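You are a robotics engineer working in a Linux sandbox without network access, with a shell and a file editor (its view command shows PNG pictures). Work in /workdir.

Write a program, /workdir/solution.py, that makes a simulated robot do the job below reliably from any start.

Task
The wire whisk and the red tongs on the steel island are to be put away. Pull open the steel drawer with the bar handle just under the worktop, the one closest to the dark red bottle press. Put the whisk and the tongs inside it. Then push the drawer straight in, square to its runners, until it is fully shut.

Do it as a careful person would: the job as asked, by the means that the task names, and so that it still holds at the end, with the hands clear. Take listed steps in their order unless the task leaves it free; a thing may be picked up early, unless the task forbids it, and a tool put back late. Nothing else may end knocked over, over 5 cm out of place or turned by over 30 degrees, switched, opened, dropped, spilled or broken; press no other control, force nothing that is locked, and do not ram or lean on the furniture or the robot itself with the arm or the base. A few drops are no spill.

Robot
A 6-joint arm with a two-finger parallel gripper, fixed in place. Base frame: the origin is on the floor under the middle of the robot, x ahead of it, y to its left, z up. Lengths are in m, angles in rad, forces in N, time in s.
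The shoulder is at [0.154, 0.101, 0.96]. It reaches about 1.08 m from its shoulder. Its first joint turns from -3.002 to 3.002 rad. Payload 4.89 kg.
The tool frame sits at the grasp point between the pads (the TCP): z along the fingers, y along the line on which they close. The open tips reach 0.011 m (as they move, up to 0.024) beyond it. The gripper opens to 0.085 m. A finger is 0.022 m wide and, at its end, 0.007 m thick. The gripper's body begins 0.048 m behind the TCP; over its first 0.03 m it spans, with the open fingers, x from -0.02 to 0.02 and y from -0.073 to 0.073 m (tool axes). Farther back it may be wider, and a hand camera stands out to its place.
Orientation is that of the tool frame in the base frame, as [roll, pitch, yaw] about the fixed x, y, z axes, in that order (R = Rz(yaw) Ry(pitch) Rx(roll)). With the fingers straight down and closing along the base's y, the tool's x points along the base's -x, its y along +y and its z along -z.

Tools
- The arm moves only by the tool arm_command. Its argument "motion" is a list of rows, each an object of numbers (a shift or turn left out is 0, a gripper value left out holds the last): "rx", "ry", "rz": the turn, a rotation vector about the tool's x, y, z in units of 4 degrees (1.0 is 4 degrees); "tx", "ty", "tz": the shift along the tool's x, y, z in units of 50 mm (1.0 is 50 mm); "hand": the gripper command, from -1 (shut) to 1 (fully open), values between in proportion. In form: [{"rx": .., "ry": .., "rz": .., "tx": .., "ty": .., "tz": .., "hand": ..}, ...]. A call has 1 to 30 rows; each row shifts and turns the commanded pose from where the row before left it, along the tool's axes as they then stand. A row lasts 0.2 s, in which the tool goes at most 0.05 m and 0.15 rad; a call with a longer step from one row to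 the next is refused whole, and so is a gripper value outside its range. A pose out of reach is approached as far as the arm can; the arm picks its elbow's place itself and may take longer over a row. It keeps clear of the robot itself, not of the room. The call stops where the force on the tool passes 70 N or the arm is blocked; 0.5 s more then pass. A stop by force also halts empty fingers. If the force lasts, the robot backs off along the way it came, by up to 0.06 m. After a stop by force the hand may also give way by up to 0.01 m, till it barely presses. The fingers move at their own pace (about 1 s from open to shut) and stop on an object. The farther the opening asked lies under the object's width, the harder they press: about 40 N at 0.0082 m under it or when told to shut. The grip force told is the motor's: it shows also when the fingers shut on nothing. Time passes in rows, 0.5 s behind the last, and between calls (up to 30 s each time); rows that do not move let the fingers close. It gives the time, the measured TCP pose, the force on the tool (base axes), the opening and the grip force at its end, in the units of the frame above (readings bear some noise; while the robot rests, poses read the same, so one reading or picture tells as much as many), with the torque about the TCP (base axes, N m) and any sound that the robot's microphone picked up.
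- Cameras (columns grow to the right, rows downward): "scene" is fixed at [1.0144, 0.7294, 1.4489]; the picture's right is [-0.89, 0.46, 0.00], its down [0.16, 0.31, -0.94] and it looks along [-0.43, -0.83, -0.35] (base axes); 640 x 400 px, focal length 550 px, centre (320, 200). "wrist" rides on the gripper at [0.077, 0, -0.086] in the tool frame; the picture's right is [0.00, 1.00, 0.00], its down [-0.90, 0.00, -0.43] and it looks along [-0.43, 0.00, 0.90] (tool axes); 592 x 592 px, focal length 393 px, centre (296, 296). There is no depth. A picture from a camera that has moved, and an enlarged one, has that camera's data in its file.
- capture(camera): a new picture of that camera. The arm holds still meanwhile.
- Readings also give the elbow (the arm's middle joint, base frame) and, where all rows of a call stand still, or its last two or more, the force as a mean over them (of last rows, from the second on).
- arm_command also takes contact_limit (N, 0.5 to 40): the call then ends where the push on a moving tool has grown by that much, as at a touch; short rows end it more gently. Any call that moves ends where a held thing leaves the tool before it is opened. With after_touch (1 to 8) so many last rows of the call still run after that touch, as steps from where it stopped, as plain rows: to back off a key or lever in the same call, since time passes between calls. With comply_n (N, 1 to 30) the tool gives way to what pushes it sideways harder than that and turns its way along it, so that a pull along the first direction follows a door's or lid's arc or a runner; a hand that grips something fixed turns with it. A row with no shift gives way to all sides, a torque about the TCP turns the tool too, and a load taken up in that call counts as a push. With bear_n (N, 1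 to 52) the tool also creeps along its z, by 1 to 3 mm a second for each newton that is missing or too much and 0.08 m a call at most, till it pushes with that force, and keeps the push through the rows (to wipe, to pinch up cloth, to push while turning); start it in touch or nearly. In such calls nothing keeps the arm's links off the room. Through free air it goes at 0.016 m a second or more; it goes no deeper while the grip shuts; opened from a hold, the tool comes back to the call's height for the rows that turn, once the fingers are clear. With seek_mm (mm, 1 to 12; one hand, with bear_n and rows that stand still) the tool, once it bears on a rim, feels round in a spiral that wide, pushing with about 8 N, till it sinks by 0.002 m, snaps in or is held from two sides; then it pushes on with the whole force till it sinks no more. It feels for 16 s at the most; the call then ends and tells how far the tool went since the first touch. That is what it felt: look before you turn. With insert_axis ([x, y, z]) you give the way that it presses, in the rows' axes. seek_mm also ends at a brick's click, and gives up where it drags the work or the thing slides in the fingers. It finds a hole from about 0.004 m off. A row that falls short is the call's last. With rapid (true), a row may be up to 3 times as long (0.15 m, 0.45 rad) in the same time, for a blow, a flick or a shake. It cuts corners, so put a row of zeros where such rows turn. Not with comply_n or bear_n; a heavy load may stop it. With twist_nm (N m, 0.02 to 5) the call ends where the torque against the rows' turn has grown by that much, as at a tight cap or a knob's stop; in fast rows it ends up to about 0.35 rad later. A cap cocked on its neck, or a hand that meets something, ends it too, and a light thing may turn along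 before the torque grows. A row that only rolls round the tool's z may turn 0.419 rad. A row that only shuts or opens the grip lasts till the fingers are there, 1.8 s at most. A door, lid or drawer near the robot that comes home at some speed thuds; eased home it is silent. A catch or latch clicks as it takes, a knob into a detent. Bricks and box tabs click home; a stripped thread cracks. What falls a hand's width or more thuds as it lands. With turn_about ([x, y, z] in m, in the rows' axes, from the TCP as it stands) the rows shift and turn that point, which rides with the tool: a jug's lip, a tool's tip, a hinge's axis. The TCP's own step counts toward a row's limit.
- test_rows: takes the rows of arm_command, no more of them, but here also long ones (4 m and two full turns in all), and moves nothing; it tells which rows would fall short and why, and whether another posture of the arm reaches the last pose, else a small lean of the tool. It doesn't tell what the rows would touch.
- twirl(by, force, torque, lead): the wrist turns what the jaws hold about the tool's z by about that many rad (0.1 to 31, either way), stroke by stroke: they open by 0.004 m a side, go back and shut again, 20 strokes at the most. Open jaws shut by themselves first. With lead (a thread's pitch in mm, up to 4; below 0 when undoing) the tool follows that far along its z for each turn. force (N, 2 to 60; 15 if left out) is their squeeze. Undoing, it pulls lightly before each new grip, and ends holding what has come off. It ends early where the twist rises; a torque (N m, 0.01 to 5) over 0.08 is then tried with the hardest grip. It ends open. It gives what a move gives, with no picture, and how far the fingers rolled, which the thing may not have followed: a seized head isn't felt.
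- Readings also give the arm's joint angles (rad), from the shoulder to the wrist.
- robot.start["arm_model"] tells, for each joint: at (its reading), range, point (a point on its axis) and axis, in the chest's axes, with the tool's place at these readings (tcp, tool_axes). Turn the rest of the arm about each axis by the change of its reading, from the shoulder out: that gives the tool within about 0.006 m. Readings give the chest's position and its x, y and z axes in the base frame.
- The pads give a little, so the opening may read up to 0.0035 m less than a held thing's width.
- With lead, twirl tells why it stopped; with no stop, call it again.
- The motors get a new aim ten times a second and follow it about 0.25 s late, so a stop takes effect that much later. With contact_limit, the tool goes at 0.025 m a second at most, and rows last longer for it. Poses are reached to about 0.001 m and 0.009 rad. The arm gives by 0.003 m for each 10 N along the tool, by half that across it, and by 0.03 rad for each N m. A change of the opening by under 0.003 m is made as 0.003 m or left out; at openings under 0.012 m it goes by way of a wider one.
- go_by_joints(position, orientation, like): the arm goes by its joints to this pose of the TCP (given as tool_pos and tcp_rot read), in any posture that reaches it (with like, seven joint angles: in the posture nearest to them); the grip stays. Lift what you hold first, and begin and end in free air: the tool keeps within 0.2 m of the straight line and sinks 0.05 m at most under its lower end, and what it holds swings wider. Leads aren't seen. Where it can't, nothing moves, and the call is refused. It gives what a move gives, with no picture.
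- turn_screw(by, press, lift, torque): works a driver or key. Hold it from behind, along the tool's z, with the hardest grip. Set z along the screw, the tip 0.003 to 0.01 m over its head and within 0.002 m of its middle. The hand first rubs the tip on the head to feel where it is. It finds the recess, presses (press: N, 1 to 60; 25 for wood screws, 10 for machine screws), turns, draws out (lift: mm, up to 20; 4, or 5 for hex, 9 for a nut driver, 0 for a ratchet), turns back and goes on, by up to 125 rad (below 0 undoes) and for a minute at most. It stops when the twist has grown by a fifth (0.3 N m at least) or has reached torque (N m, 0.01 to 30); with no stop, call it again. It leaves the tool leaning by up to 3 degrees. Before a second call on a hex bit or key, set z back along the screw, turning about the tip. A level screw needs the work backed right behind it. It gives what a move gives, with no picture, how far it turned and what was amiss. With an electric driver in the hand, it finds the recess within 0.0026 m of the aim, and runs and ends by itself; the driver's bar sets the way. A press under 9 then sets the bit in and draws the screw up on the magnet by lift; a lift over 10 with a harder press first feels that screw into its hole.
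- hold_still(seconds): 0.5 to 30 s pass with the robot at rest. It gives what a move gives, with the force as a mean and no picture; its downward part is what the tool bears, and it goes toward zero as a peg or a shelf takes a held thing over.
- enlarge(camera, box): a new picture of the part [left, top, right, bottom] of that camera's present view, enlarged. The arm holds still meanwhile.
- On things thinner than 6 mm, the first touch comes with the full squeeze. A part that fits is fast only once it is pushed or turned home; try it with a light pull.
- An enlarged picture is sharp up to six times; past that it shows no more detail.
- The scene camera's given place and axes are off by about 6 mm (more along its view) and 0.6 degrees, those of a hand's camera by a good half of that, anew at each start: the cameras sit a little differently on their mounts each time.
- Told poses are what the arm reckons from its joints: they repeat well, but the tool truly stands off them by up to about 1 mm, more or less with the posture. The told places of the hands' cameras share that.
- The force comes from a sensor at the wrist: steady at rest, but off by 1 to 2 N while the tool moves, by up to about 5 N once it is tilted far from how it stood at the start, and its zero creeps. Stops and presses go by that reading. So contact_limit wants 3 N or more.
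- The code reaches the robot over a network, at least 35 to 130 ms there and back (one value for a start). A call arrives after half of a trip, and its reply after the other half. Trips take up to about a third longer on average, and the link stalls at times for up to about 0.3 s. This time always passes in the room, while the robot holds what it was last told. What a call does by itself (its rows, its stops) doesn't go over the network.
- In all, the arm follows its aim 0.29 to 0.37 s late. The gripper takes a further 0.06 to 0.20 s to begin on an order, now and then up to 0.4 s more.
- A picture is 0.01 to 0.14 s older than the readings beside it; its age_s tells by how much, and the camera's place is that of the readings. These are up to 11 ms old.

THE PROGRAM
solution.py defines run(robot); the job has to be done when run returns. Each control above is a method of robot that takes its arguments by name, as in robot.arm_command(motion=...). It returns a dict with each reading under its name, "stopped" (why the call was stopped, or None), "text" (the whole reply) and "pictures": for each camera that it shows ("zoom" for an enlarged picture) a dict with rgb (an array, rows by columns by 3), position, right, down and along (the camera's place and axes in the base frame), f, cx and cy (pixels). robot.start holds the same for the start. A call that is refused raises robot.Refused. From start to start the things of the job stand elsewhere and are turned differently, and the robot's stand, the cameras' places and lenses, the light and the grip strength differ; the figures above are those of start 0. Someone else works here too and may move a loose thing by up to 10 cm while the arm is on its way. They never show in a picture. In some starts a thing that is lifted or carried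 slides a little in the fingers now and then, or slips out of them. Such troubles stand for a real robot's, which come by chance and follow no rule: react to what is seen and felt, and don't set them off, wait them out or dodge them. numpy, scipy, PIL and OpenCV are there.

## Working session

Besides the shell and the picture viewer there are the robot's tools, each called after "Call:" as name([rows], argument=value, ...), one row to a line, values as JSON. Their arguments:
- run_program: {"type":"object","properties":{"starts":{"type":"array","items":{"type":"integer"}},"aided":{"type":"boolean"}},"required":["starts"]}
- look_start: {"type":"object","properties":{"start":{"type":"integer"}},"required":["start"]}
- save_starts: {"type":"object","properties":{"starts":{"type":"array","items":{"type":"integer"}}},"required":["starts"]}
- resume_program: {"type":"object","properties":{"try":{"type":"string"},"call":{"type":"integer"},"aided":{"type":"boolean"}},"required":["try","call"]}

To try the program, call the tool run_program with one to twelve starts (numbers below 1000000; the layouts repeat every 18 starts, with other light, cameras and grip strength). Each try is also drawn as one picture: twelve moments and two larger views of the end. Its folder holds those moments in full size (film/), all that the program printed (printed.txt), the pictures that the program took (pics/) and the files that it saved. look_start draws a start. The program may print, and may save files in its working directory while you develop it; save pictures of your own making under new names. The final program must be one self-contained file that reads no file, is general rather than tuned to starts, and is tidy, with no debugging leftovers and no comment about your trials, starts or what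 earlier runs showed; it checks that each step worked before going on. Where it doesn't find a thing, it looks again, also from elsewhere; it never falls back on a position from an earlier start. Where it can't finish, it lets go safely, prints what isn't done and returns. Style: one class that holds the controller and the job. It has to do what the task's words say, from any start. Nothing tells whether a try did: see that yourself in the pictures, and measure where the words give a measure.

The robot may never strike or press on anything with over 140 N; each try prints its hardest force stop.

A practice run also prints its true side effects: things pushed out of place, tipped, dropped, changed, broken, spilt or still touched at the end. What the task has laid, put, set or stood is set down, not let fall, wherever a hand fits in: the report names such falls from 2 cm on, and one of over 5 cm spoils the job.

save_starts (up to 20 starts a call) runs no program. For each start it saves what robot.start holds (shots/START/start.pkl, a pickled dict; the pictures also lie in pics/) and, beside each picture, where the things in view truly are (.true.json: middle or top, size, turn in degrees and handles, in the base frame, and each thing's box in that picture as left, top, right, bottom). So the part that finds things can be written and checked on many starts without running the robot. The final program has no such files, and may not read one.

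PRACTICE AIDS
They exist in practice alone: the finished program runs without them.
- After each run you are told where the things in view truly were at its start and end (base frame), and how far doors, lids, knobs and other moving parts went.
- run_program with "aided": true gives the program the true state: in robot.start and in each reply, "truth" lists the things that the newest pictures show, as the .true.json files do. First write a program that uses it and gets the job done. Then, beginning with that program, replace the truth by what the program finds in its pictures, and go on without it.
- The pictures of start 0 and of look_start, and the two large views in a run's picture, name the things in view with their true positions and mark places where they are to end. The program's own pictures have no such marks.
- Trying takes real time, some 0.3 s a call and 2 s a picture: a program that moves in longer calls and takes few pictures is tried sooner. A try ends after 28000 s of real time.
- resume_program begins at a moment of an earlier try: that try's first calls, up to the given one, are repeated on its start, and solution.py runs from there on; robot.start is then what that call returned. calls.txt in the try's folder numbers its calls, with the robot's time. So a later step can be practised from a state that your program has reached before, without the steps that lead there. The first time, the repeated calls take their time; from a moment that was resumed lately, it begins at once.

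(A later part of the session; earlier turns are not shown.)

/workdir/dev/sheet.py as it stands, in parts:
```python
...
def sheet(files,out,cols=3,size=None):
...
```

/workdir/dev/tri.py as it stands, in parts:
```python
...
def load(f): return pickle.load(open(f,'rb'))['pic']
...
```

Call:
run_program(starts=[0,1,2,3,4,5,6,7,8,9,10,11], aided=true)

```text
start 0: the program ran to its end; ended at 36 s after 22 calls; force stops 0; side effects: none; picture: runs/006_start0/film.png
truly, at the start (base frame, m): crown cap drawer middle [0.55, -0.648, 0.736], slid to 0.0 (shut 0.0, open 0.32); whisk middle [0.6, -0.65, 0.927], turned 90.0 degrees; tongs middle [0.523, -0.604, 0.912], turned -92.0 degrees
truly, at the end (base frame, m): crown cap drawer middle [0.55, -0.344, 0.736], slid to 0.3038 (shut 0.0, open 0.32); whisk middle [0.6, -0.65, 0.927], turned 90.0 degrees; island drawer3 top [0.55, -0.431, 0.699], turned -180.0 degrees; tongs middle [0.523, -0.604, 0.912], turned -92.0 degrees; spare crown cap middle [0.491, -0.366, 0.701], turned 90.0 degrees; spare crown cap middle [0.507, -0.306, 0.701], turned 90.0 degrees; spare crown cap middle [0.565, -0.365, 0.701], turned 90.0 degrees; spare crown cap middle [0.572, -0.318, 0.701], turned 90.0 degrees; spare crown cap middle [0.443, -0.301, 0.701], turned 90.0 degrees; spare crown cap middle [0.435, -0.378, 0.701], turned 90.0 degrees; spare crown cap middle [0.612, -0.306, 0.701], turned 90.0 degrees; spare crown cap middle [0.632, -0.364, 0.701], turned 90.0 degrees; sugar cane length middle [0.685, -0.659, 0.912], turned -176.0 degrees; crown cap middle [0.22, -0.57, 0.902], turned 90.0 degrees; sugar cane length middle [0.735, -0.66, 0.912], turned -178.0 degrees; sugar cane length middle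 [0.785, -0.66, 0.912], turned -180.0 degrees
truly, parts that move: crown cap drawer slides from 0 (shut) to 320 (open) mm: 0 at the start, 0 to 303.8 on the way, 303.8 at the end; capper lever turns from 100 (shut) to -4 (open) degrees: 100 at the start, 100 to 100 on the way, 100 at the end
grip 0 0.0115 39.2 [-0.5, 2.1, -0.8] None
grip 0.034 0.034 0.1 [-1.6, 0.8, -1.2] None

start 1: the program ran to its end; ended at 38 s after 22 calls; force stops 0; side effects: none; picture: runs/006_start1/film.png
truly, at the start (base frame, m): crown cap drawer middle [0.777, -0.07, 0.736], slid to 0.0 (shut 0.0, open 0.32); whisk middle [0.793, -0.027, 0.927], turned -38.0 degrees; tongs middle [0.757, -0.127, 0.915], turned 135.0 degrees
truly, at the end (base frame, m): crown cap drawer middle [0.561, 0.146, 0.736], slid to 0.3049 (shut 0.0, open 0.32); whisk middle [0.793, -0.027, 0.927], turned -38.0 degrees; island drawer3 top [0.622, 0.085, 0.699], turned -135.0 degrees; tongs middle [0.757, -0.127, 0.915], turned 135.0 degrees; spare crown cap middle [0.535, 0.089, 0.701], turned 135.0 degrees; spare crown cap middle [0.504, 0.142, 0.701], turned 135.0 degrees; spare crown cap middle [0.587, 0.142, 0.701], turned 135.0 degrees; spare crown cap middle [0.558, 0.18, 0.701], turned 135.0 degrees; spare crown cap middle [0.455, 0.101, 0.701], turned 135.0 degrees; spare crown cap middle [0.503, 0.041, 0.701], turned 135.0 degrees; spare crown cap middle [0.578, 0.217, 0.701], turned 135.0 degrees; spare crown cap middle [0.633, 0.189, 0.701], turned 135.0 degrees; sugar cane length middle [0.88, 0.018, 0.912], turned -131.0 degrees; sugar cane length middle [0.916, 0.053, 0.912], turned -133.0 degrees; sugar cane length middle [0.951, 0.088, 0.912], turned -135.0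 degrees
truly, parts that move: crown cap drawer slides from 0 (shut) to 320 (open) mm: 0 at the start, 0 to 304.9 on the way, 304.9 at the end; capper lever turns from 100 (shut) to -4 (open) degrees: 100 at the start, 100 to 100 on the way, 100 at the end
grip 0 0.0116 20.6 [0.7, -2.0, 0.0] None
grip 0.034 0.0344 0.1 [-0.4, -0.2, -2.1] None

start 2: the program ran to its end; ended at 38 s after 22 calls; force stops 0; side effects: none; picture: runs/006_start2/film.png
truly, at the start (base frame, m): crown cap drawer middle [0.55, -0.648, 0.736], slid to 0.0 (shut 0.0, open 0.32); whisk middle [0.59, -0.652, 0.927], turned 81.0 degrees; tongs middle [0.496, -0.675, 0.915], turned 90.0 degrees; capper lever middle [0.4, -0.745, 1.298], turned to 100.0 degrees (shut 100.0, open -4.0); glass juice bottle middle [0.22, -0.68, 1.01], turned -180.0 degrees
truly, at the end (base frame, m): crown cap drawer middle [0.55, -0.344, 0.736], slid to 0.3043 (shut 0.0, open 0.32); whisk middle [0.59, -0.652, 0.927], turned 81.0 degrees; island drawer3 top [0.55, -0.43, 0.699], turned -180.0 degrees; tongs middle [0.496, -0.675, 0.915], turned 90.0 degrees; spare crown cap middle [0.491, -0.366, 0.701], turned 90.0 degrees; spare crown cap middle [0.507, -0.306, 0.701], turned 90.0 degrees; spare crown cap middle [0.565, -0.365, 0.701], turned 90.0 degrees; spare crown cap middle [0.572, -0.318, 0.701], turned 90.0 degrees; spare crown cap middle [0.443, -0.301, 0.701], turned 90.0 degrees; spare crown cap middle [0.435, -0.378, 0.701], turned 90.0 degrees; spare crown cap middle [0.612, -0.305, 0.701], turned 90.0 degrees; spare crown cap middle [0.632, -0.364, 0.701], turned 90.0 degrees; sugar cane length middle [0.685, -0.659, 0.912], turned -176.0 degrees; sugar cane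 length middle [0.735, -0.66, 0.912], turned -178.0 degrees; sugar cane length middle [0.785, -0.66, 0.912], turned -180.0 degrees
truly, parts that move: crown cap drawer slides from 0 (shut) to 320 (open) mm: 0 at the start, 0 to 304.3 on the way, 304.3 at the end; capper lever turns from 100 (shut) to -4 (open) degrees: 100 at the start, 100 to 100 on the way, 100 at the end
grip 0 0.0115 22.6 [1.7, -0.7, 1.6] None
grip 0.034 0.0344 0.1 [2.0, -0.5, 1.0] None

start 3: the program ran to its end; ended at 39 s after 22 calls; force stops 0; side effects: none; picture: runs/006_start3/film.png
truly, at the start (base frame, m): crown cap drawer middle [0.812, -0.105, 0.736], slid to 0.0 (shut 0.0, open 0.32); whisk middle [0.825, -0.057, 0.927], turned 143.0 degrees; tongs middle [0.792, -0.162, 0.915], turned 135.0 degrees
truly, at the end (base frame, m): crown cap drawer middle [0.596, 0.111, 0.736], slid to 0.3057 (shut 0.0, open 0.32); whisk middle [0.825, -0.057, 0.927], turned 143.0 degrees; island drawer3 top [0.657, 0.05, 0.699], turned -135.0 degrees; tongs middle [0.792, -0.162, 0.915], turned 135.0 degrees; spare crown cap middle [0.569, 0.054, 0.701], turned 135.0 degrees; spare crown cap middle [0.539, 0.108, 0.701], turned 135.0 degrees; spare crown cap middle [0.622, 0.107, 0.701], turned 135.0 degrees; spare crown cap middle [0.593, 0.145, 0.701], turned 135.0 degrees; spare crown cap middle [0.49, 0.066, 0.701], turned 135.0 degrees; spare crown cap middle [0.538, 0.006, 0.701], turned 135.0 degrees; spare crown cap middle [0.612, 0.183, 0.701], turned 135.0 degrees; spare crown cap middle [0.668, 0.155, 0.701], turned 135.0 degrees; sugar cane length middle [0.915, -0.017, 0.912], turned -131.0 degrees; sugar cane length middle [0.951, 0.018, 0.912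], turned -133.0 degrees; sugar cane length middle [0.986, 0.053, 0.912], turned -135.0 degrees
truly, parts that move: crown cap drawer slides from 0 (shut) to 320 (open) mm: 0 at the start, 0 to 305.7 on the way, 305.7 at the end; capper lever turns from 100 (shut) to -4 (open) degrees: 100 at the start, 100 to 100 on the way, 100 at the end
grip 0 0.0115 28.9 [2.2, 0.8, 2.9] None
grip 0.034 0.0343 0.1 [0.6, 0.5, 0.6] None

start 4: the program ran to its end; ended at 36 s after 22 calls; force stops 0; side effects: none; picture: runs/006_start4/film.png
truly, at the start (base frame, m): crown cap drawer middle [0.55, -0.598, 0.736], slid to 0.0 (shut 0.0, open 0.32); whisk middle [0.6, -0.6, 0.927], turned 90.0 degrees; tongs middle [0.484, -0.564, 0.915], turned 90.0 degrees; glass juice bottle middle [0.22, -0.63, 1.01], turned -180.0 degrees; capper lever middle [0.4, -0.695, 1.298], turned to 100.0 degrees (shut 100.0, open -4.0); glass juice bottle middle [0.12, -0.63, 1.01], turned -180.0 degrees; crown cap middle [0.22, -0.52, 0.902], turned 90.0 degrees; crown cap middle [0.15, -0.52, 0.902], turned 90.0 degrees
truly, at the end (base frame, m): crown cap drawer middle [0.55, -0.293, 0.736], slid to 0.3051 (shut 0.0, open 0.32); whisk middle [0.6, -0.6, 0.927], turned 90.0 degrees; island drawer3 top [0.55, -0.38, 0.699], turned -180.0 degrees; tongs middle [0.484, -0.564, 0.915], turned 90.0 degrees; spare crown cap middle [0.491, -0.315, 0.701], turned 90.0 degrees; spare crown cap middle [0.507, -0.255, 0.701], turned 90.0 degrees; spare crown cap middle [0.565, -0.314, 0.701], turned 90.0 degrees; spare crown cap middle [0.572, -0.267, 0.701], turned 90.0 degrees; spare crown cap middle [0.443, -0.25, 0.701], turned 90.0 degrees; spare crown cap middle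 [0.435, -0.327, 0.701], turned 90.0 degrees; spare crown cap middle [0.612, -0.254, 0.701], turned 90.0 degrees; spare crown cap middle [0.632, -0.313, 0.701], turned 90.0 degrees; sugar cane length middle [0.685, -0.609, 0.912], turned -176.0 degrees; crown cap middle [0.22, -0.52, 0.902], turned 90.0 degrees; sugar cane length middle [0.735, -0.61, 0.912], turned -178.0 degrees; sugar cane length middle [0.785, -0.61, 0.912], turned -180.0 degrees
truly, parts that move: crown cap drawer slides from 0 (shut) to 320 (open) mm: 0 at the start, 0 to 305.1 on the way, 305.1 at the end; capper lever turns from 100 (shut) to -4 (open) degrees: 100 at the start, 100 to 100 on the way, 100 at the end
grip 0 0.0117 33.5 [0.8, -3.0, 3.3] None
grip 0.034 0.0339 0.0 [0.6, -0.9, 0.3] None

start 5: the program ran to its end; ended at 36 s after 22 calls; force stops 0; side effects: none; picture: runs/006_start5/film.png
truly, at the start (base frame, m): crown cap drawer middle [0.812, -0.105, 0.736], slid to 0.0 (shut 0.0, open 0.32); whisk middle [0.851, -0.076, 0.927], turned 127.0 degrees; tongs middle [0.792, -0.162, 0.915], turned 135.0 degrees
truly, at the end (base frame, m): crown cap drawer middle [0.597, 0.11, 0.736], slid to 0.3046 (shut 0.0, open 0.32); whisk middle [0.851, -0.076, 0.927], turned 127.0 degrees; island drawer3 top [0.658, 0.049, 0.699], turned -135.0 degrees; tongs middle [0.792, -0.162, 0.915], turned 135.0 degrees; spare crown cap middle [0.57, 0.053, 0.701], turned 135.0 degrees; spare crown cap middle [0.539, 0.107, 0.701], turned 135.0 degrees; spare crown cap middle [0.622, 0.106, 0.701], turned 135.0 degrees; spare crown cap middle [0.593, 0.144, 0.701], turned 135.0 degrees; spare crown cap middle [0.491, 0.065, 0.701], turned 135.0 degrees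; spare crown cap middle [0.539, 0.005, 0.701], turned 135.0 degrees; spare crown cap middle [0.613, 0.182, 0.701], turned 135.0 degrees; spare crown cap middle [0.668, 0.154, 0.701], turned 135.0 degrees; sugar cane length middle [0.915, -0.017, 0.912], turned -131.0 degrees; crown cap middle [0.523, -0.283, 0.902], turned 135.0 degrees; sugar cane length middle [0.951, 0.018, 0.912], turned -133.0 degrees; sugar cane length middle [0.986, 0.053, 0.912], turned -135.0 degrees
truly, parts that move: crown cap drawer slides from 0 (shut) to 320 (open) mm: 0 at the start, 0 to 304.6 on the way, 304.6 at the end; capper lever turns from 100 (shut) to -4 (open) degrees: 100 at the start, 100 to 100 on the way, 100 at the end
grip 0 0.0116 27.5 [0.7, -1.9, 1.4] None
grip 0.034 0.0343 0.1 [-0.2, -1.3, -0.7] None

start 6: the program ran to its end; ended at 34 s after 22 calls; force stops 0; side effects: none; picture: runs/006_start6/film.png
truly, at the start (base frame, m): crown cap drawer middle [0.55, -0.598, 0.736], slid to 0.0 (shut 0.0, open 0.32); whisk middle [0.605, -0.576, 0.927], turned -90.0 degrees; tongs middle [0.496, -0.625, 0.915], turned 90.0 degrees; glass juice bottle middle [0.22, -0.63, 1.01], turned -180.0 degrees; crown cap middle [0.22, -0.52, 0.902], turned 90.0 degrees; crown cap middle [0.15, -0.52, 0.902], turned 90.0 degrees; glass juice bottle middle [0.12, -0.63, 1.01], turned -180.0 degrees; capper lever middle [0.4, -0.695, 1.298], turned to 100.0 degrees (shut 100.0, open -4.0)
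truly, at the end (base frame, m): crown cap drawer middle [0.55, -0.294, 0.736], slid to 0.3046 (shut 0.0, open 0.32); whisk middle [0.605, -0.576, 0.927], turned -90.0 degrees; island drawer3 top [0.55, -0.38, 0.699], turned -180.0 degrees; tongs middle [0.496, -0.625, 0.915], turned 90.0 degrees; spare crown cap middle [0.491, -0.315, 0.701], turned 90.0 degrees; spare crown cap middle [0.507, -0.256, 0.701], turned 90.0 degrees; spare crown cap middle [0.565, -0.315, 0.701], turned 90.0 degrees; spare crown cap middle [0.572, -0.268, 0.701], turned 90.0 degrees; spare crown cap middle [0.443, -0.251, 0.701], turned 90.0 degrees; spare crown cap middle [0.435, -0.327, 0.701], turned 90.0 degrees; spare crown cap middle [0.612, -0.255, 0.701], turned 90.0 degrees; spare crown cap middle [0.632, -0.314, 0.701], turned 90.0 degrees; sugar cane length middle [0.685, -0.609, 0.912], turned -176.0 degrees; crown cap middle [0.22, -0.52, 0.902], turned 90.0 degrees; sugar cane length middle [0.735, -0.61, 0.912], turned -178.0 degrees; sugar cane length middle [0.785, -0.61, 0.912], turned -180.0 degrees
truly, parts that move: crown cap drawer slides from 0 (shut) to 320 (open) mm: 0 at the start, 0 to 304.6 on the way, 304.6 at the end; capper lever turns from 100 (shut) to -4 (open) degrees: 100 at the start, 100 to 100 on the way, 100 at the end
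grip 0 0.0116 20.0 [0.6, 0.5, 0.8] None
grip 0.034 0.0344 0.1 [0.5, -0.2, 0.4] None

start 7: the program ran to its end; ended at 35 s after 22 calls; force stops 0; side effects: none; picture: runs/006_start7/film.png
truly, at the start (base frame, m): crown cap drawer middle [0.741, -0.105, 0.736], slid to 0.0 (shut 0.0, open 0.32); whisk middle [0.778, -0.071, 0.927], turned 135.0 degrees; tongs middle [0.582, -0.155, 0.917], turned -139.0 degrees; glass juice bottle middle [0.53, -0.361, 1.01], turned -135.0 degrees; capper lever middle [0.704, -0.28, 1.298], turned to 100.0 degrees (shut 100.0, open -4.0); glass juice bottle middle [0.46, -0.431, 1.01], turned -135.0 degrees; crown cap middle [0.453, -0.283, 0.902], turned 135.0 degrees; crown cap middle [0.403, -0.332, 0.902], turned 135.0 degrees; funnel middle [0.707, -0.566, 0.962], turned -135.0 degrees
truly, at the end (base frame, m): crown cap drawer middle [0.526, 0.11, 0.736], slid to 0.3045 (shut 0.0, open 0.32); whisk middle [0.778, -0.071, 0.927], turned 135.0 degrees; island drawer3 top [0.587, 0.049, 0.699], turned -135.0 degrees; tongs middle [0.582, -0.155, 0.917], turned -139.0 degrees; spare crown cap middle [0.5, 0.053, 0.701], turned 135.0 degrees; spare crown cap middle [0.469, 0.107, 0.701], turned 135.0 degrees; spare crown cap middle [0.552, 0.106, 0.701], turned 135.0 degrees; spare crown cap middle [0.523, 0.144, 0.701], turned 135.0 degrees; spare crown cap middle [0.42, 0.065, 0.701], turned 135.0 degrees; spare crown cap middle [0.468, 0.005, 0.701], turned 135.0 degrees; spare crown cap middle [0.543, 0.182, 0.701], turned 135.0 degrees; spare crown cap middle [0.598, 0.154, 0.701], turned 135.0 degrees; sugar cane length middle [0.845, -0.017, 0.912], turned -131.0 degrees; sugar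 cane length middle [0.88, 0.018, 0.912], turned -133.0 degrees; sugar cane length middle [0.916, 0.053, 0.912], turned -135.0 degrees
truly, parts that move: crown cap drawer slides from 0 (shut) to 320 (open) mm: 0 at the start, 0 to 304.5 on the way, 304.5 at the end; capper lever turns from 100 (shut) to -4 (open) degrees: 100 at the start, 100 to 100 on the way, 100 at the end
grip 0 0.0115 28.4 [1.8, -2.1, 1.0] None
grip 0.034 0.0345 0.0 [0.5, -0.6, -1.1] None

start 8: the program ran to its end; ended at 35 s after 22 calls; force stops 0; side effects: none; picture: runs/006_start8/film.png
truly, at the start (base frame, m): crown cap drawer middle [0.741, -0.105, 0.736], slid to 0.0 (shut 0.0, open 0.32); whisk middle [0.762, -0.069, 0.927], turned 137.0 degrees; tongs middle [0.722, -0.162, 0.915], turned 135.0 degrees
truly, at the end (base frame, m): crown cap drawer middle [0.526, 0.11, 0.736], slid to 0.3039 (shut 0.0, open 0.32); whisk middle [0.762, -0.069, 0.927], turned 137.0 degrees; island drawer3 top [0.588, 0.049, 0.699], turned -135.0 degrees; tongs middle [0.722, -0.162, 0.915], turned 135.0 degrees; spare crown cap middle [0.469, 0.106, 0.701], turned 135.0 degrees; spare crown cap middle [0.5, 0.053, 0.701], turned 135.0 degrees; spare crown cap middle [0.552, 0.106, 0.701], turned 135.0 degrees; spare crown cap middle [0.523, 0.143, 0.701], turned 135.0 degrees; spare crown cap middle [0.42, 0.065, 0.701], turned 135.0 degrees; spare crown cap middle [0.469, 0.005, 0.701], turned 135.0 degrees; spare crown cap middle [0.543, 0.181, 0.701], turned 135.0 degrees; spare crown cap middle [0.598, 0.153, 0.701], turned 135.0 degrees; sugar cane length middle [0.845, -0.017, 0.912], turned -131.0 degrees; crown cap middle [0.453, -0.283, 0.902],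 turned 135.0 degrees; sugar cane length middle [0.88, 0.018, 0.912], turned -133.0 degrees; sugar cane length middle [0.916, 0.053, 0.912], turned -135.0 degrees
truly, parts that move: crown cap drawer slides from 0 (shut) to 320 (open) mm: 0 at the start, 0 to 303.9 on the way, 303.9 at the end; capper lever turns from 100 (shut) to -4 (open) degrees: 100 at the start, 100 to 100 on the way, 100 at the end
grip 0 0.0115 38.8 [-0.3, -1.3, 2.2] None
grip 0.034 0.034 0.1 [-1.2, -0.4, -0.9] None

start 9: the program ran to its end; ended at 37 s after 22 calls; force stops 0; side effects: none; picture: runs/006_start9/film.png
truly, at the start (base frame, m): crown cap drawer middle [0.777, 0.001, 0.736], slid to 0.0 (shut 0.0, open 0.32); whisk middle [0.813, 0.035, 0.927], turned 135.0 degrees; tongs middle [0.742, -0.182, 0.917], turned 45.0 degrees
truly, at the end (base frame, m): crown cap drawer middle [0.561, 0.217, 0.736], slid to 0.3047 (shut 0.0, open 0.32); whisk middle [0.813, 0.035, 0.927], turned 135.0 degrees; island drawer3 top [0.622, 0.155, 0.699], turned -135.0 degrees; tongs middle [0.742, -0.182, 0.917], turned 45.0 degrees; spare crown cap middle [0.535, 0.159, 0.701], turned 135.0 degrees; spare crown cap middle [0.504, 0.213, 0.701], turned 135.0 degrees; spare crown cap middle [0.587, 0.212, 0.701], turned 135.0 degrees; spare crown cap middle [0.558, 0.25, 0.701], turned 135.0 degrees; spare crown cap middle [0.455, 0.171, 0.701], turned 135.0 degrees; spare crown cap middle [0.504, 0.111, 0.701], turned 135.0 degrees; spare crown cap middle [0.578, 0.288, 0.701], turned 135.0 degrees; spare crown cap middle [0.633, 0.26, 0.701], turned 135.0 degrees; sugar cane length middle [0.88, 0.089, 0.912], turned -131.0 degrees; crown cap middle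 [0.488, -0.177, 0.902], turned 135.0 degrees; sugar cane length middle [0.916, 0.124, 0.912], turned -133.0 degrees; sugar cane length middle [0.951, 0.159, 0.912], turned -135.0 degrees
truly, parts that move: crown cap drawer slides from 0 (shut) to 320 (open) mm: 0 at the start, 0 to 304.7 on the way, 304.7 at the end; capper lever turns from 100 (shut) to -4 (open) degrees: 100 at the start, 100 to 100 on the way, 100 at the end
grip 0 0.0117 36.2 [0.3, -1.6, 1.9] None
grip 0.034 0.0341 0.0 [-0.5, 0.1, -0.7] None

start 10: the program ran to its end; ended at 34 s after 22 calls; force stops 0; side effects: none; picture: runs/006_start10/film.png
truly, at the start (base frame, m): crown cap drawer middle [0.741, -0.105, 0.736], slid to 0.0 (shut 0.0, open 0.32); whisk middle [0.764, -0.073, 0.927], turned 138.0 degrees; tongs middle [0.71, -0.173, 0.916], turned -36.0 degrees; capper lever middle [0.704, -0.28, 1.298], turned to 100.0 degrees (shut 100.0, open -4.0); glass juice bottle middle [0.53, -0.361, 1.01], turned -135.0 degrees; crown cap middle [0.453, -0.283, 0.902], turned 135.0 degrees; sugar cane length middle [0.845, -0.017, 0.912], turned -131.0 degrees; crown cap middle [0.403, -0.332, 0.902], turned 135.0 degrees; glass juice bottle middle [0.46, -0.431, 1.01], turned -135.0 degrees; sugar cane length middle [0.88, 0.018, 0.912], turned -133.0 degrees
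truly, at the end (base frame, m): crown cap drawer middle [0.526, 0.11, 0.736], slid to 0.3044 (shut 0.0, open 0.32); whisk middle [0.764, -0.073, 0.927], turned 138.0 degrees; island drawer3 top [0.587, 0.049, 0.699], turned -135.0 degrees; tongs middle [0.71, -0.173, 0.916], turned -36.0 degrees; spare crown cap middle [0.5, 0.053, 0.701], turned 135.0 degrees; spare crown cap middle [0.469, 0.107, 0.701], turned 135.0 degrees; spare crown cap middle [0.552, 0.106, 0.701], turned 135.0 degrees; spare crown cap middle [0.523, 0.144, 0.701], turned 135.0 degrees; spare crown cap middle [0.42, 0.065, 0.701], turned 135.0 degrees; spare crown cap middle [0.468, 0.005, 0.701], turned 135.0 degrees; spare crown cap middle [0.543, 0.182, 0.701], turned 135.0 degrees; spare crown cap middle [0.598, 0.154, 0.701], turned 135.0 degrees; sugar cane length middle [0.845, -0.017, 0.912], turned -131.0 degrees; crown cap middle [0.453, -0.283, 0.902], turned 135.0 degrees; sugar cane length middle [0.88, 0.018, 0.912], turned -133.0 degrees; sugar cane length middle [0.916, 0.053, 0.912], turned -135.0 degrees
truly, parts that move: crown cap drawer slides from 0 (shut) to 320 (open) mm: 0 at the start, 0 to 304.4 on the way, 304.4 at the end; capper lever turns from 100 (shut) to -4 (open) degrees: 100 at the start, 100 to 100 on the way, 100 at the end
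grip 0 0.0116 43.9 [1.8, -2.7, 3.3] None
grip 0.034 0.034 0.0 [1.2, -0.7, 0.1] None

start 11: the program ran to its end; ended at 37 s after 22 calls; force stops 0; side effects: none; picture: runs/006_start11/film.png
truly, at the start (base frame, m): crown cap drawer middle [0.648, 0.55, 0.736], slid to 0.0 (shut 0.0, open 0.32); whisk middle [0.65, 0.6, 0.927], turned 180.0 degrees; tongs middle [0.603, 0.527, 0.912], turned 4.0 degrees
truly, at the end (base frame, m): crown cap drawer middle [0.345, 0.55, 0.736], slid to 0.3035 (shut 0.0, open 0.32); whisk middle [0.65, 0.6, 0.927], turned 180.0 degrees; island drawer3 top [0.431, 0.55, 0.699], turned -90.0 degrees; tongs middle [0.603, 0.527, 0.912], turned 4.0 degrees; spare crown cap middle [0.307, 0.507, 0.701], turned -180.0 degrees; spare crown cap middle [0.367, 0.491, 0.701], turned -180.0 degrees; spare crown cap middle [0.366, 0.565, 0.701], turned -180.0 degrees; spare crown cap middle [0.319, 0.571, 0.701], turned -180.0 degrees; spare crown cap middle [0.302, 0.443, 0.701], turned -180.0 degrees; spare crown cap middle [0.378, 0.435, 0.701], turned -180.0 degrees; spare crown cap middle [0.306, 0.612, 0.701], turned -180.0 degrees; spare crown cap middle [0.365, 0.631, 0.701], turned -180.0 degrees; sugar cane length middle [0.66, 0.685, 0.912], turned -86.0 degrees; crown cap middle [0.57, 0.22, 0.902], turned -180.0 degrees; sugar cane length middle [0.66, 0.735, 0.912], turned -88.0 degrees; sugar cane length middle [0.66, 0.785, 0.912], turned -90.0 degrees
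truly, parts that move: crown cap drawer slides from 0 (shut) to 320 (open) mm: 0 at the start, 0 to 303.5 on the way, 303.5 at the end; capper lever turns from 100 (shut) to -4 (open) degrees: 100 at the start, 100 to 100 on the way, 100 at the end
grip 0 0.0116 35.8 [0.5, -0.2, 0.1] None
grip 0.034 0.034 0.0 [-0.2, 0.0, -0.4] None
```

```bash
cd /workdir; cat > dev/data.py <<'EOF'
import pickle,glob,numpy as np,json
UP=np.array([0,0,1.])
def runs(pats=('006','007')):
    out=[d for p in pats for d in glob.glob(f'/workdir/runs/{p}_start*')]
    return sorted(out,key=lambda d:int(d.split('start')[1]))
def get(d,n): return pickle.load(open(f'{d}/{n}.pkl','rb'))
def frame(d):
    T={t['name']:t for t in get(d,'start')['truth']}
    dr=T['crown cap drawer'];H=np.array(dr['handles'][0]);n=np.array(dr['axis']);n/=np.linalg.norm(n)
    return H,np.cross(n,UP),n,T
EOF
cd dev; python3 -c "
from data import *; from sheet import sheet
ims=[]
for d in [runs()[i] for i in (1,3,6,10)]:
    for n in ('w0','w1','w2','h1','h2','d1'): ims.append(get(d,n)['pic']['rgb'][:,:,::-1].copy())
sheet(ims,'../pics/t.png',6,310)
"
```

```text
(no output)
```

View /workdir/pics/t.png

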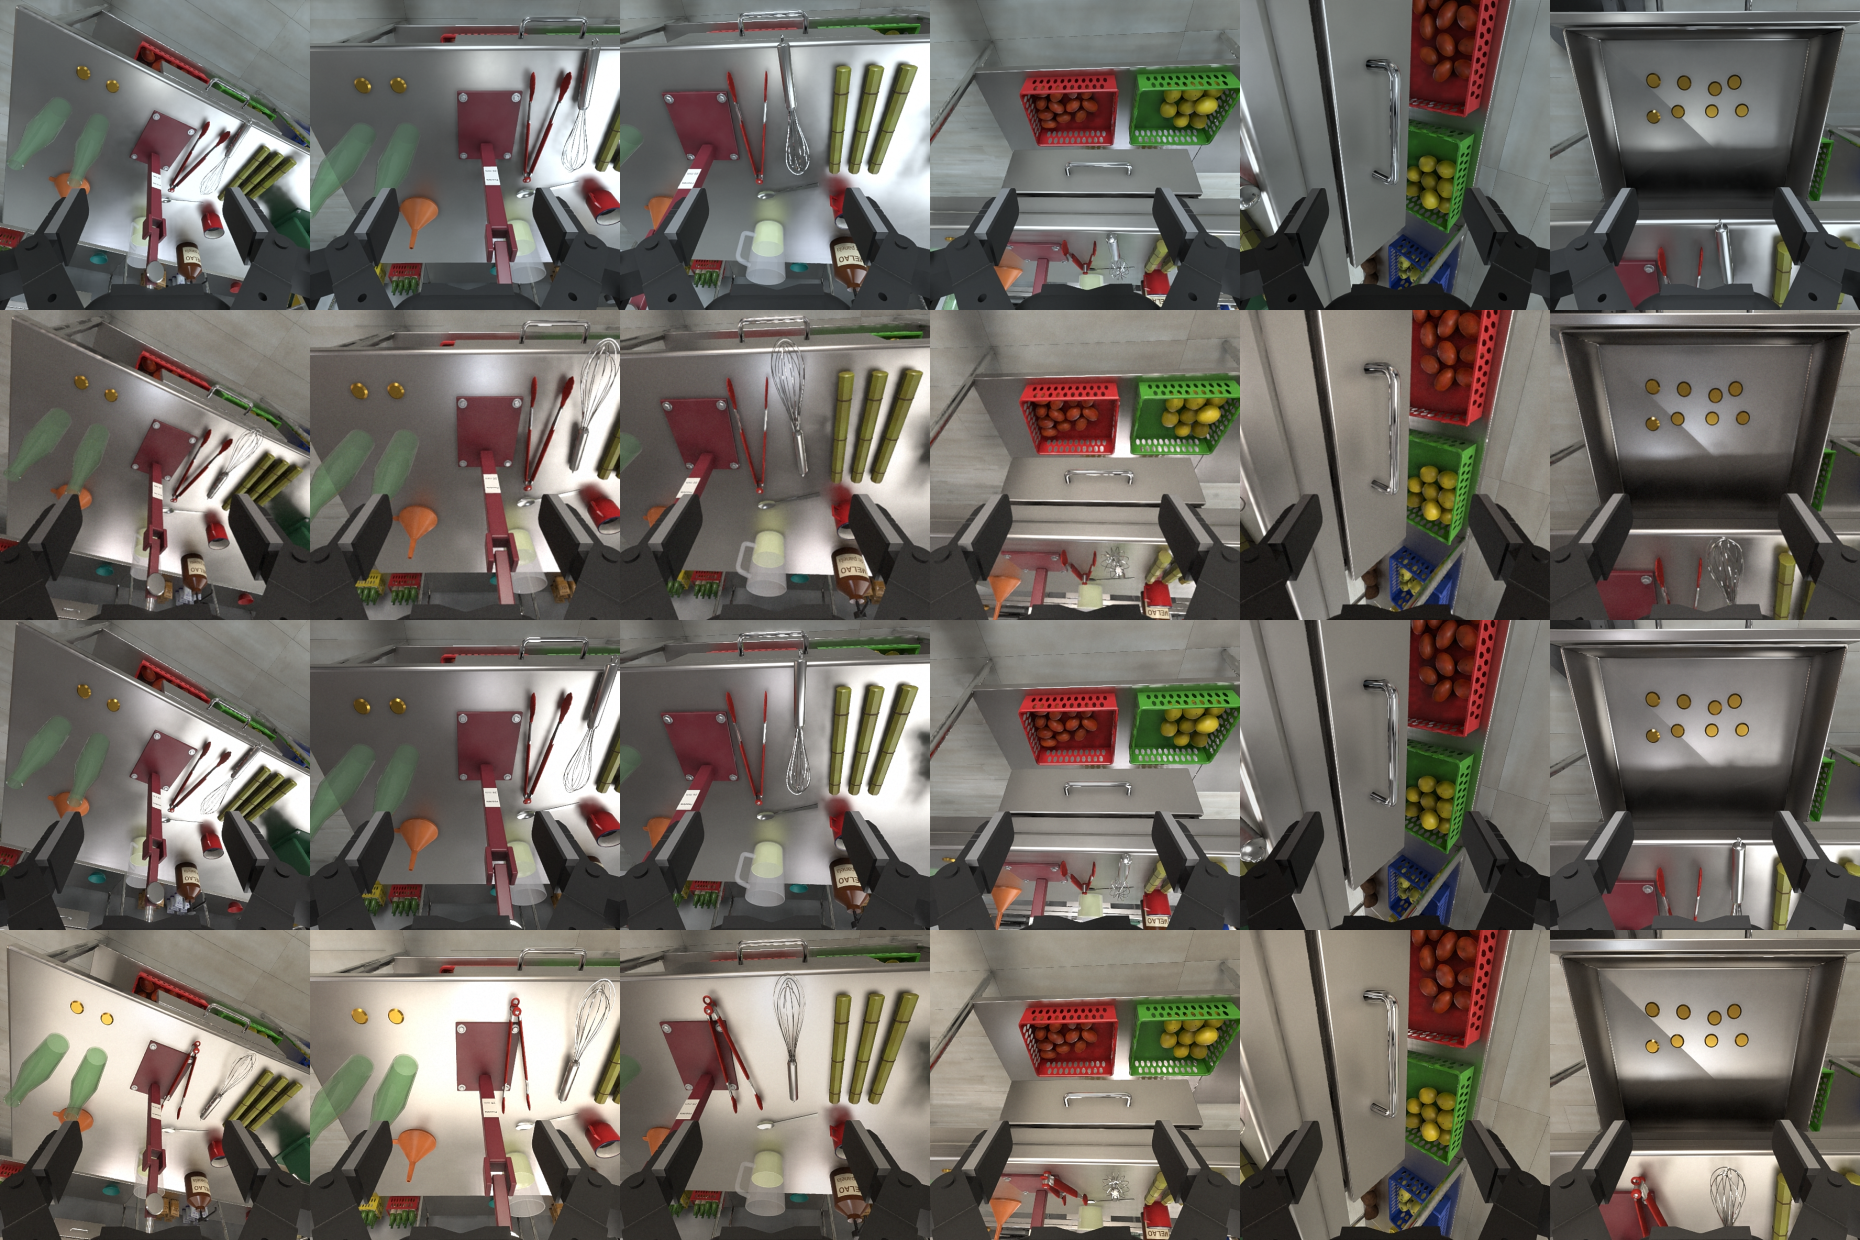

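Call:
run_program(starts=[12,13,14,15,16,17,27], aided=true)

```text
start 12: the program ran to its end; ended at 36 s after 22 calls; force stops 0; side effects: none; picture: runs/007_start12/film.png
truly, at the start (base frame, m): crown cap drawer middle [0.777, -0.07, 0.736], slid to 0.0 (shut 0.0, open 0.32); whisk middle [0.813, -0.035, 0.927], turned 135.0 degrees; tongs middle [0.76, -0.091, 0.915], turned 134.0 degrees; capper lever middle [0.739, -0.244, 1.298], turned to 100.0 degrees (shut 100.0, open -4.0); crown cap middle [0.488, -0.247, 0.902], turned 135.0 degrees; glass juice bottle middle [0.566, -0.325, 1.01], turned -135.0 degrees; sugar cane length middle [0.88, 0.018, 0.912], turned -131.0 degrees; crown cap middle [0.438, -0.297, 0.902], turned 135.0 degrees; sugar cane length middle [0.916, 0.053, 0.912], turned -133.0 degrees; glass juice bottle middle [0.495, -0.396, 1.01], turned -135.0 degrees
truly, at the end (base frame, m): crown cap drawer middle [0.561, 0.146, 0.736], slid to 0.3046 (shut 0.0, open 0.32); whisk middle [0.813, -0.035, 0.927], turned 135.0 degrees; island drawer3 top [0.623, 0.085, 0.699], turned -135.0 degrees; tongs middle [0.76, -0.091, 0.915], turned 134.0 degrees; spare crown cap middle [0.535, 0.089, 0.701], turned 135.0 degrees; spare crown cap middle [0.504, 0.142, 0.701], turned 135.0 degrees; spare crown cap middle [0.587, 0.142, 0.701], turned 135.0 degrees; spare crown cap middle [0.558, 0.179, 0.701], turned 135.0 degrees; spare crown cap middle [0.455, 0.1, 0.701], turned 135.0 degrees; spare crown cap middle [0.504, 0.041, 0.701], turned 135.0 degrees; spare crown cap middle [0.578, 0.217, 0.701], turned 135.0 degrees; spare crown cap middle [0.633, 0.189, 0.701], turned 135.0 degrees; sugar cane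 length middle [0.88, 0.018, 0.912], turned -131.0 degrees; crown cap middle [0.488, -0.247, 0.902], turned 135.0 degrees; sugar cane length middle [0.916, 0.053, 0.912], turned -133.0 degrees; sugar cane length middle [0.951, 0.088, 0.912], turned -135.0 degrees
truly, parts that move: crown cap drawer slides from 0 (shut) to 320 (open) mm: 0 at the start, 0 to 304.6 on the way, 304.6 at the end; capper lever turns from 100 (shut) to -4 (open) degrees: 100 at the start, 100 to 100 on the way, 100 at the end
grip 0 0.0116 35.9 [1.5, -1.6, -1.1] None
grip 0.034 0.034 0.1 [-0.2, -1.0, -4.1] None

start 13: the program ran to its end; ended at 36 s after 22 calls; force stops 0; side effects: none; picture: runs/007_start13/film.png
truly, at the start (base frame, m): crown cap drawer middle [0.812, -0.105, 0.736], slid to 0.0 (shut 0.0, open 0.32); whisk middle [0.849, -0.071, 0.927], turned 135.0 degrees; tongs middle [0.759, -0.101, 0.915], turned 138.0 degrees
truly, at the end (base frame, m): crown cap drawer middle [0.596, 0.111, 0.736], slid to 0.3049 (shut 0.0, open 0.32); whisk middle [0.849, -0.071, 0.927], turned 135.0 degrees; island drawer3 top [0.658, 0.049, 0.699], turned -135.0 degrees; tongs middle [0.759, -0.101, 0.915], turned 138.0 degrees; spare crown cap middle [0.57, 0.053, 0.701], turned 135.0 degrees; spare crown cap middle [0.539, 0.107, 0.701], turned 135.0 degrees; spare crown cap middle [0.622, 0.107, 0.701], turned 135.0 degrees; spare crown cap middle [0.593, 0.144, 0.701], turned 135.0 degrees; spare crown cap middle [0.49, 0.065, 0.701], turned 135.0 degrees; spare crown cap middle [0.539, 0.005, 0.701], turned 135.0 degrees; spare crown cap middle [0.613, 0.182, 0.701], turned 135.0 degrees; spare crown cap middle [0.668, 0.154, 0.701], turned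 135.0 degrees; sugar cane length middle [0.915, -0.017, 0.912], turned -131.0 degrees; crown cap middle [0.523, -0.283, 0.902], turned 135.0 degrees; sugar cane length middle [0.951, 0.018, 0.912], turned -133.0 degrees; sugar cane length middle [0.986, 0.053, 0.912], turned -135.0 degrees
truly, parts that move: crown cap drawer slides from 0 (shut) to 320 (open) mm: 0 at the start, 0 to 304.9 on the way, 304.9 at the end; capper lever turns from 100 (shut) to -4 (open) degrees: 100 at the start, 100 to 100 on the way, 100 at the end
grip 0 0.0115 20.8 [0.0, -1.1, 3.2] None
grip 0.034 0.0346 0.2 [-0.1, -0.3, 2.4] None

start 14: the program ran to its end; ended at 36 s after 22 calls; force stops 0; side effects: none; picture: runs/007_start14/film.png
truly, at the start (base frame, m): crown cap drawer middle [0.741, -0.105, 0.736], slid to 0.0 (shut 0.0, open 0.32); whisk middle [0.778, -0.071, 0.927], turned 135.0 degrees; tongs middle [0.705, -0.128, 0.915], turned -34.0 degrees
truly, at the end (base frame, m): crown cap drawer middle [0.526, 0.11, 0.736], slid to 0.3046 (shut 0.0, open 0.32); whisk middle [0.778, -0.071, 0.927], turned 135.0 degrees; island drawer3 top [0.587, 0.049, 0.699], turned -135.0 degrees; tongs middle [0.705, -0.128, 0.915], turned -34.0 degrees; spare crown cap middle [0.499, 0.053, 0.701], turned 135.0 degrees; spare crown cap middle [0.469, 0.107, 0.701], turned 135.0 degrees; spare crown cap middle [0.552, 0.106, 0.701], turned 135.0 degrees; spare crown cap middle [0.523, 0.144, 0.701], turned 135.0 degrees; spare crown cap middle [0.42, 0.065, 0.701], turned 135.0 degrees; spare crown cap middle [0.468, 0.005, 0.701], turned 135.0 degrees; spare crown cap middle [0.542, 0.182, 0.701], turned 135.0 degrees; spare crown cap middle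 [0.598, 0.154, 0.701], turned 135.0 degrees; sugar cane length middle [0.845, -0.017, 0.912], turned -131.0 degrees; sugar cane length middle [0.88, 0.018, 0.912], turned -133.0 degrees; sugar cane length middle [0.916, 0.053, 0.912], turned -135.0 degrees
truly, parts that move: crown cap drawer slides from 0 (shut) to 320 (open) mm: 0 at the start, 0 to 304.6 on the way, 304.6 at the end; capper lever turns from 100 (shut) to -4 (open) degrees: 100 at the start, 100 to 100 on the way, 100 at the end
grip 0 0.0115 36.1 [1.5, 1.9, 3.9] None
grip 0.034 0.0338 0.0 [-0.6, 3.1, 1.0] None

start 15: the program ran to its end; ended at 37 s after 22 calls; force stops 0; side effects: none; picture: runs/007_start15/film.png
truly, at the start (base frame, m): crown cap drawer middle [0.599, 0.5, 0.736], slid to 0.0 (shut 0.0, open 0.32); whisk middle [0.609, 0.519, 0.927], turned -2.0 degrees; tongs middle [0.625, 0.445, 0.915], turned 180.0 degrees
truly, at the end (base frame, m): crown cap drawer middle [0.295, 0.5, 0.736], slid to 0.3034 (shut 0.0, open 0.32); whisk middle [0.609, 0.519, 0.927], turned -2.0 degrees; island drawer3 top [0.382, 0.5, 0.699], turned -90.0 degrees; tongs middle [0.625, 0.445, 0.915], turned 180.0 degrees; spare crown cap middle [0.257, 0.457, 0.701], turned 180.0 degrees; spare crown cap middle [0.317, 0.441, 0.701], turned 180.0 degrees; spare crown cap middle [0.316, 0.515, 0.701], turned 180.0 degrees; spare crown cap middle [0.269, 0.521, 0.701], turned 180.0 degrees; spare crown cap middle [0.252, 0.393, 0.701], turned 180.0 degrees; spare crown cap middle [0.329, 0.385, 0.701], turned 180.0 degrees; spare crown cap middle [0.256, 0.562, 0.701], turned 180.0 degrees; spare crown cap middle [0.315, 0.581, 0.701], turned 180.0 degrees;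 sugar cane length middle [0.61, 0.635, 0.912], turned -86.0 degrees; crown cap middle [0.52, 0.17, 0.902], turned 180.0 degrees; sugar cane length middle [0.61, 0.685, 0.912], turned -88.0 degrees; sugar cane length middle [0.61, 0.735, 0.912], turned -90.0 degrees
truly, parts that move: crown cap drawer slides from 0 (shut) to 320 (open) mm: 0 at the start, 0 to 303.4 on the way, 303.4 at the end; capper lever turns from 100 (shut) to -4 (open) degrees: 100 at the start, 100 to 100 on the way, 100 at the end
move [0.4176 0.2069 1.3133] -> [0.162, 0.3725, 1.2737] rot err 0.3508 None [-0.1, 0.5, -0.3] [0.981, -0.279, 0.0, 1.487, 1.279, 1.616, 0.777]
grip 0 0.0115 23.2 [-1.3, 0.3, -0.9] None
grip 0.034 0.0346 0.1 [0.0, 0.3, -1.4] None

start 16: the program ran to its end; ended at 35 s after 22 calls; force stops 0; side effects: none; picture: runs/007_start16/film.png
truly, at the start (base frame, m): crown cap drawer middle [0.777, -0.07, 0.736], slid to 0.0 (shut 0.0, open 0.32); whisk middle [0.823, -0.024, 0.927], turned 137.0 degrees; tongs middle [0.757, -0.127, 0.915], turned 135.0 degrees; capper lever middle [0.739, -0.244, 1.298], turned to 100.0 degrees (shut 100.0, open -4.0); crown cap middle [0.488, -0.247, 0.902], turned 135.0 degrees
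truly, at the end (base frame, m): crown cap drawer middle [0.561, 0.146, 0.736], slid to 0.3043 (shut 0.0, open 0.32); whisk middle [0.823, -0.024, 0.927], turned 137.0 degrees; island drawer3 top [0.623, 0.084, 0.699], turned -135.0 degrees; tongs middle [0.757, -0.127, 0.915], turned 135.0 degrees; spare crown cap middle [0.535, 0.088, 0.701], turned 135.0 degrees; spare crown cap middle [0.504, 0.142, 0.701], turned 135.0 degrees; spare crown cap middle [0.587, 0.141, 0.701], turned 135.0 degrees; spare crown cap middle [0.558, 0.179, 0.701], turned 135.0 degrees; spare crown cap middle [0.455, 0.1, 0.701], turned 135.0 degrees; spare crown cap middle [0.504, 0.04, 0.701], turned 135.0 degrees; spare crown cap middle [0.578, 0.217, 0.701], turned 135.0 degrees; spare crown cap middle [0.633, 0.189, 0.701], turned 135.0 degrees; sugar cane length middle [0.88, 0.018, 0.912], turned -131.0 degrees; crown cap middle [0.488, -0.247, 0.902], turned 135.0 degrees; sugar cane length middle [0.916, 0.053, 0.912], turned -133.0 degrees; sugar cane length middle [0.951, 0.088, 0.912], turned -135.0 degrees
truly, parts that move: crown cap drawer slides from 0 (shut) to 320 (open) mm: 0 at the start, 0 to 304.3 on the way, 304.3 at the end; capper lever turns from 100 (shut) to -4 (open) degrees: 100 at the start, 100 to 100 on the way, 100 at the end
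grip 0 0.0117 32.7 [0.2, -2.5, 5.8] None
grip 0.034 0.0339 0.1 [-0.9, -0.8, 2.0] None

start 17: the program ran to its end; ended at 35 s after 22 calls; force stops 0; side effects: none; picture: runs/007_start17/film.png
truly, at the start (base frame, m): crown cap drawer middle [0.812, -0.105, 0.736], slid to 0.0 (shut 0.0, open 0.32); whisk middle [0.832, -0.083, 0.927], turned 133.0 degrees; tongs middle [0.792, -0.162, 0.915], turned 135.0 degrees; glass juice bottle middle [0.53, -0.431, 1.01], turned -135.0 degrees; glass juice bottle middle [0.601, -0.361, 1.01], turned -135.0 degrees; crown cap middle [0.474, -0.332, 0.902], turned 135.0 degrees; crown cap middle [0.523, -0.283, 0.902], turned 135.0 degrees; capper lever middle [0.775, -0.28, 1.298], turned to 100.0 degrees (shut 100.0, open -4.0)
truly, at the end (base frame, m): crown cap drawer middle [0.597, 0.11, 0.736], slid to 0.3038 (shut 0.0, open 0.32); whisk middle [0.832, -0.083, 0.927], turned 133.0 degrees; island drawer3 top [0.658, 0.049, 0.699], turned -135.0 degrees; tongs middle [0.792, -0.162, 0.915], turned 135.0 degrees; spare crown cap middle [0.571, 0.053, 0.701], turned 135.0 degrees; spare crown cap middle [0.54, 0.106, 0.701], turned 135.0 degrees; spare crown cap middle [0.623, 0.106, 0.701], turned 135.0 degrees; spare crown cap middle [0.594, 0.143, 0.701], turned 135.0 degrees; spare crown cap middle [0.491, 0.064, 0.701], turned 135.0 degrees; spare crown cap middle [0.54, 0.005, 0.701], turned 135.0 degrees; spare crown cap middle [0.614, 0.181, 0.701], turned 135.0 degrees; spare crown cap middle [0.669, 0.153, 0.701], turned 135.0 degrees; sugar cane length middle [0.915, -0.017, 0.912], turned -131.0 degrees; crown cap middle [0.523, -0.283, 0.902], turned 135.0 degrees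; sugar cane length middle [0.951, 0.018, 0.912], turned -133.0 degrees; sugar cane length middle [0.986, 0.053, 0.912], turned -135.0 degrees
truly, parts that move: crown cap drawer slides from 0 (shut) to 320 (open) mm: 0 at the start, 0 to 303.8 on the way, 303.8 at the end; capper lever turns from 100 (shut) to -4 (open) degrees: 100 at the start, 100 to 100 on the way, 100 at the end
grip 0 0.0116 39.9 [1.7, -0.8, 1.9] None
grip 0.034 0.034 0.0 [1.3, -0.9, 1.2] None

start 27: the program ran to its end; ended at 35 s after 22 calls; force stops 0; side effects: none; picture: runs/007_start27/film.png
truly, at the start (base frame, m): crown cap drawer middle [0.777, 0.001, 0.736], slid to 0.0 (shut 0.0, open 0.32); whisk middle [0.813, 0.035, 0.927], turned 135.0 degrees; tongs middle [0.742, -0.182, 0.917], turned 45.0 degrees; glass juice bottle middle [0.566, -0.255, 1.01], turned -135.0 degrees; glass juice bottle middle [0.495, -0.325, 1.01], turned -135.0 degrees; crown cap middle [0.438, -0.226, 0.902], turned 135.0 degrees; crown cap middle [0.488, -0.177, 0.902], turned 135.0 degrees; capper lever middle [0.739, -0.174, 1.298], turned to 100.0 degrees (shut 100.0, open -4.0); funnel middle [0.742, -0.46, 0.962], turned -135.0 degrees
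truly, at the end (base frame, m): crown cap drawer middle [0.562, 0.216, 0.736], slid to 0.3038 (shut 0.0, open 0.32); whisk middle [0.813, 0.035, 0.927], turned 135.0 degrees; island drawer3 top [0.623, 0.155, 0.699], turned -135.0 degrees; tongs middle [0.742, -0.182, 0.917], turned 45.0 degrees; spare crown cap middle [0.535, 0.159, 0.701], turned 135.0 degrees; spare crown cap middle [0.504, 0.212, 0.701], turned 135.0 degrees; spare crown cap middle [0.588, 0.212, 0.701], turned 135.0 degrees; spare crown cap middle [0.559, 0.25, 0.701], turned 135.0 degrees; spare crown cap middle [0.456, 0.171, 0.701], turned 135.0 degrees; spare crown cap middle [0.504, 0.111, 0.701], turned 135.0 degrees; spare crown cap middle [0.578, 0.287, 0.701], turned 135.0 degrees; spare crown cap middle [0.634, 0.259, 0.701], turned 135.0 degrees; sugar cane length middle [0.88, 0.089, 0.912], turned -131.0 degrees; crown cap middle [0.488, -0.177, 0.902], turned 135.0 degrees; sugar cane length middle [0.916, 0.124, 0.912], turned -133.0 degrees; sugar cane length middle [0.951, 0.159, 0.912], turned -135.0 degrees
truly, parts that move: crown cap drawer slides from 0 (shut) to 320 (open) mm: 0 at the start, 0 to 303.8 on the way, 303.8 at the end; capper lever turns from 100 (shut) to -4 (open) degrees: 100 at the start, 100 to 100 on the way, 100 at the end
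grip 0 0.0116 44.0 [-2.2, -0.6, 3.0] None
grip 0.034 0.034 0.0 [-2.4, 0.5, 1.0] None
```

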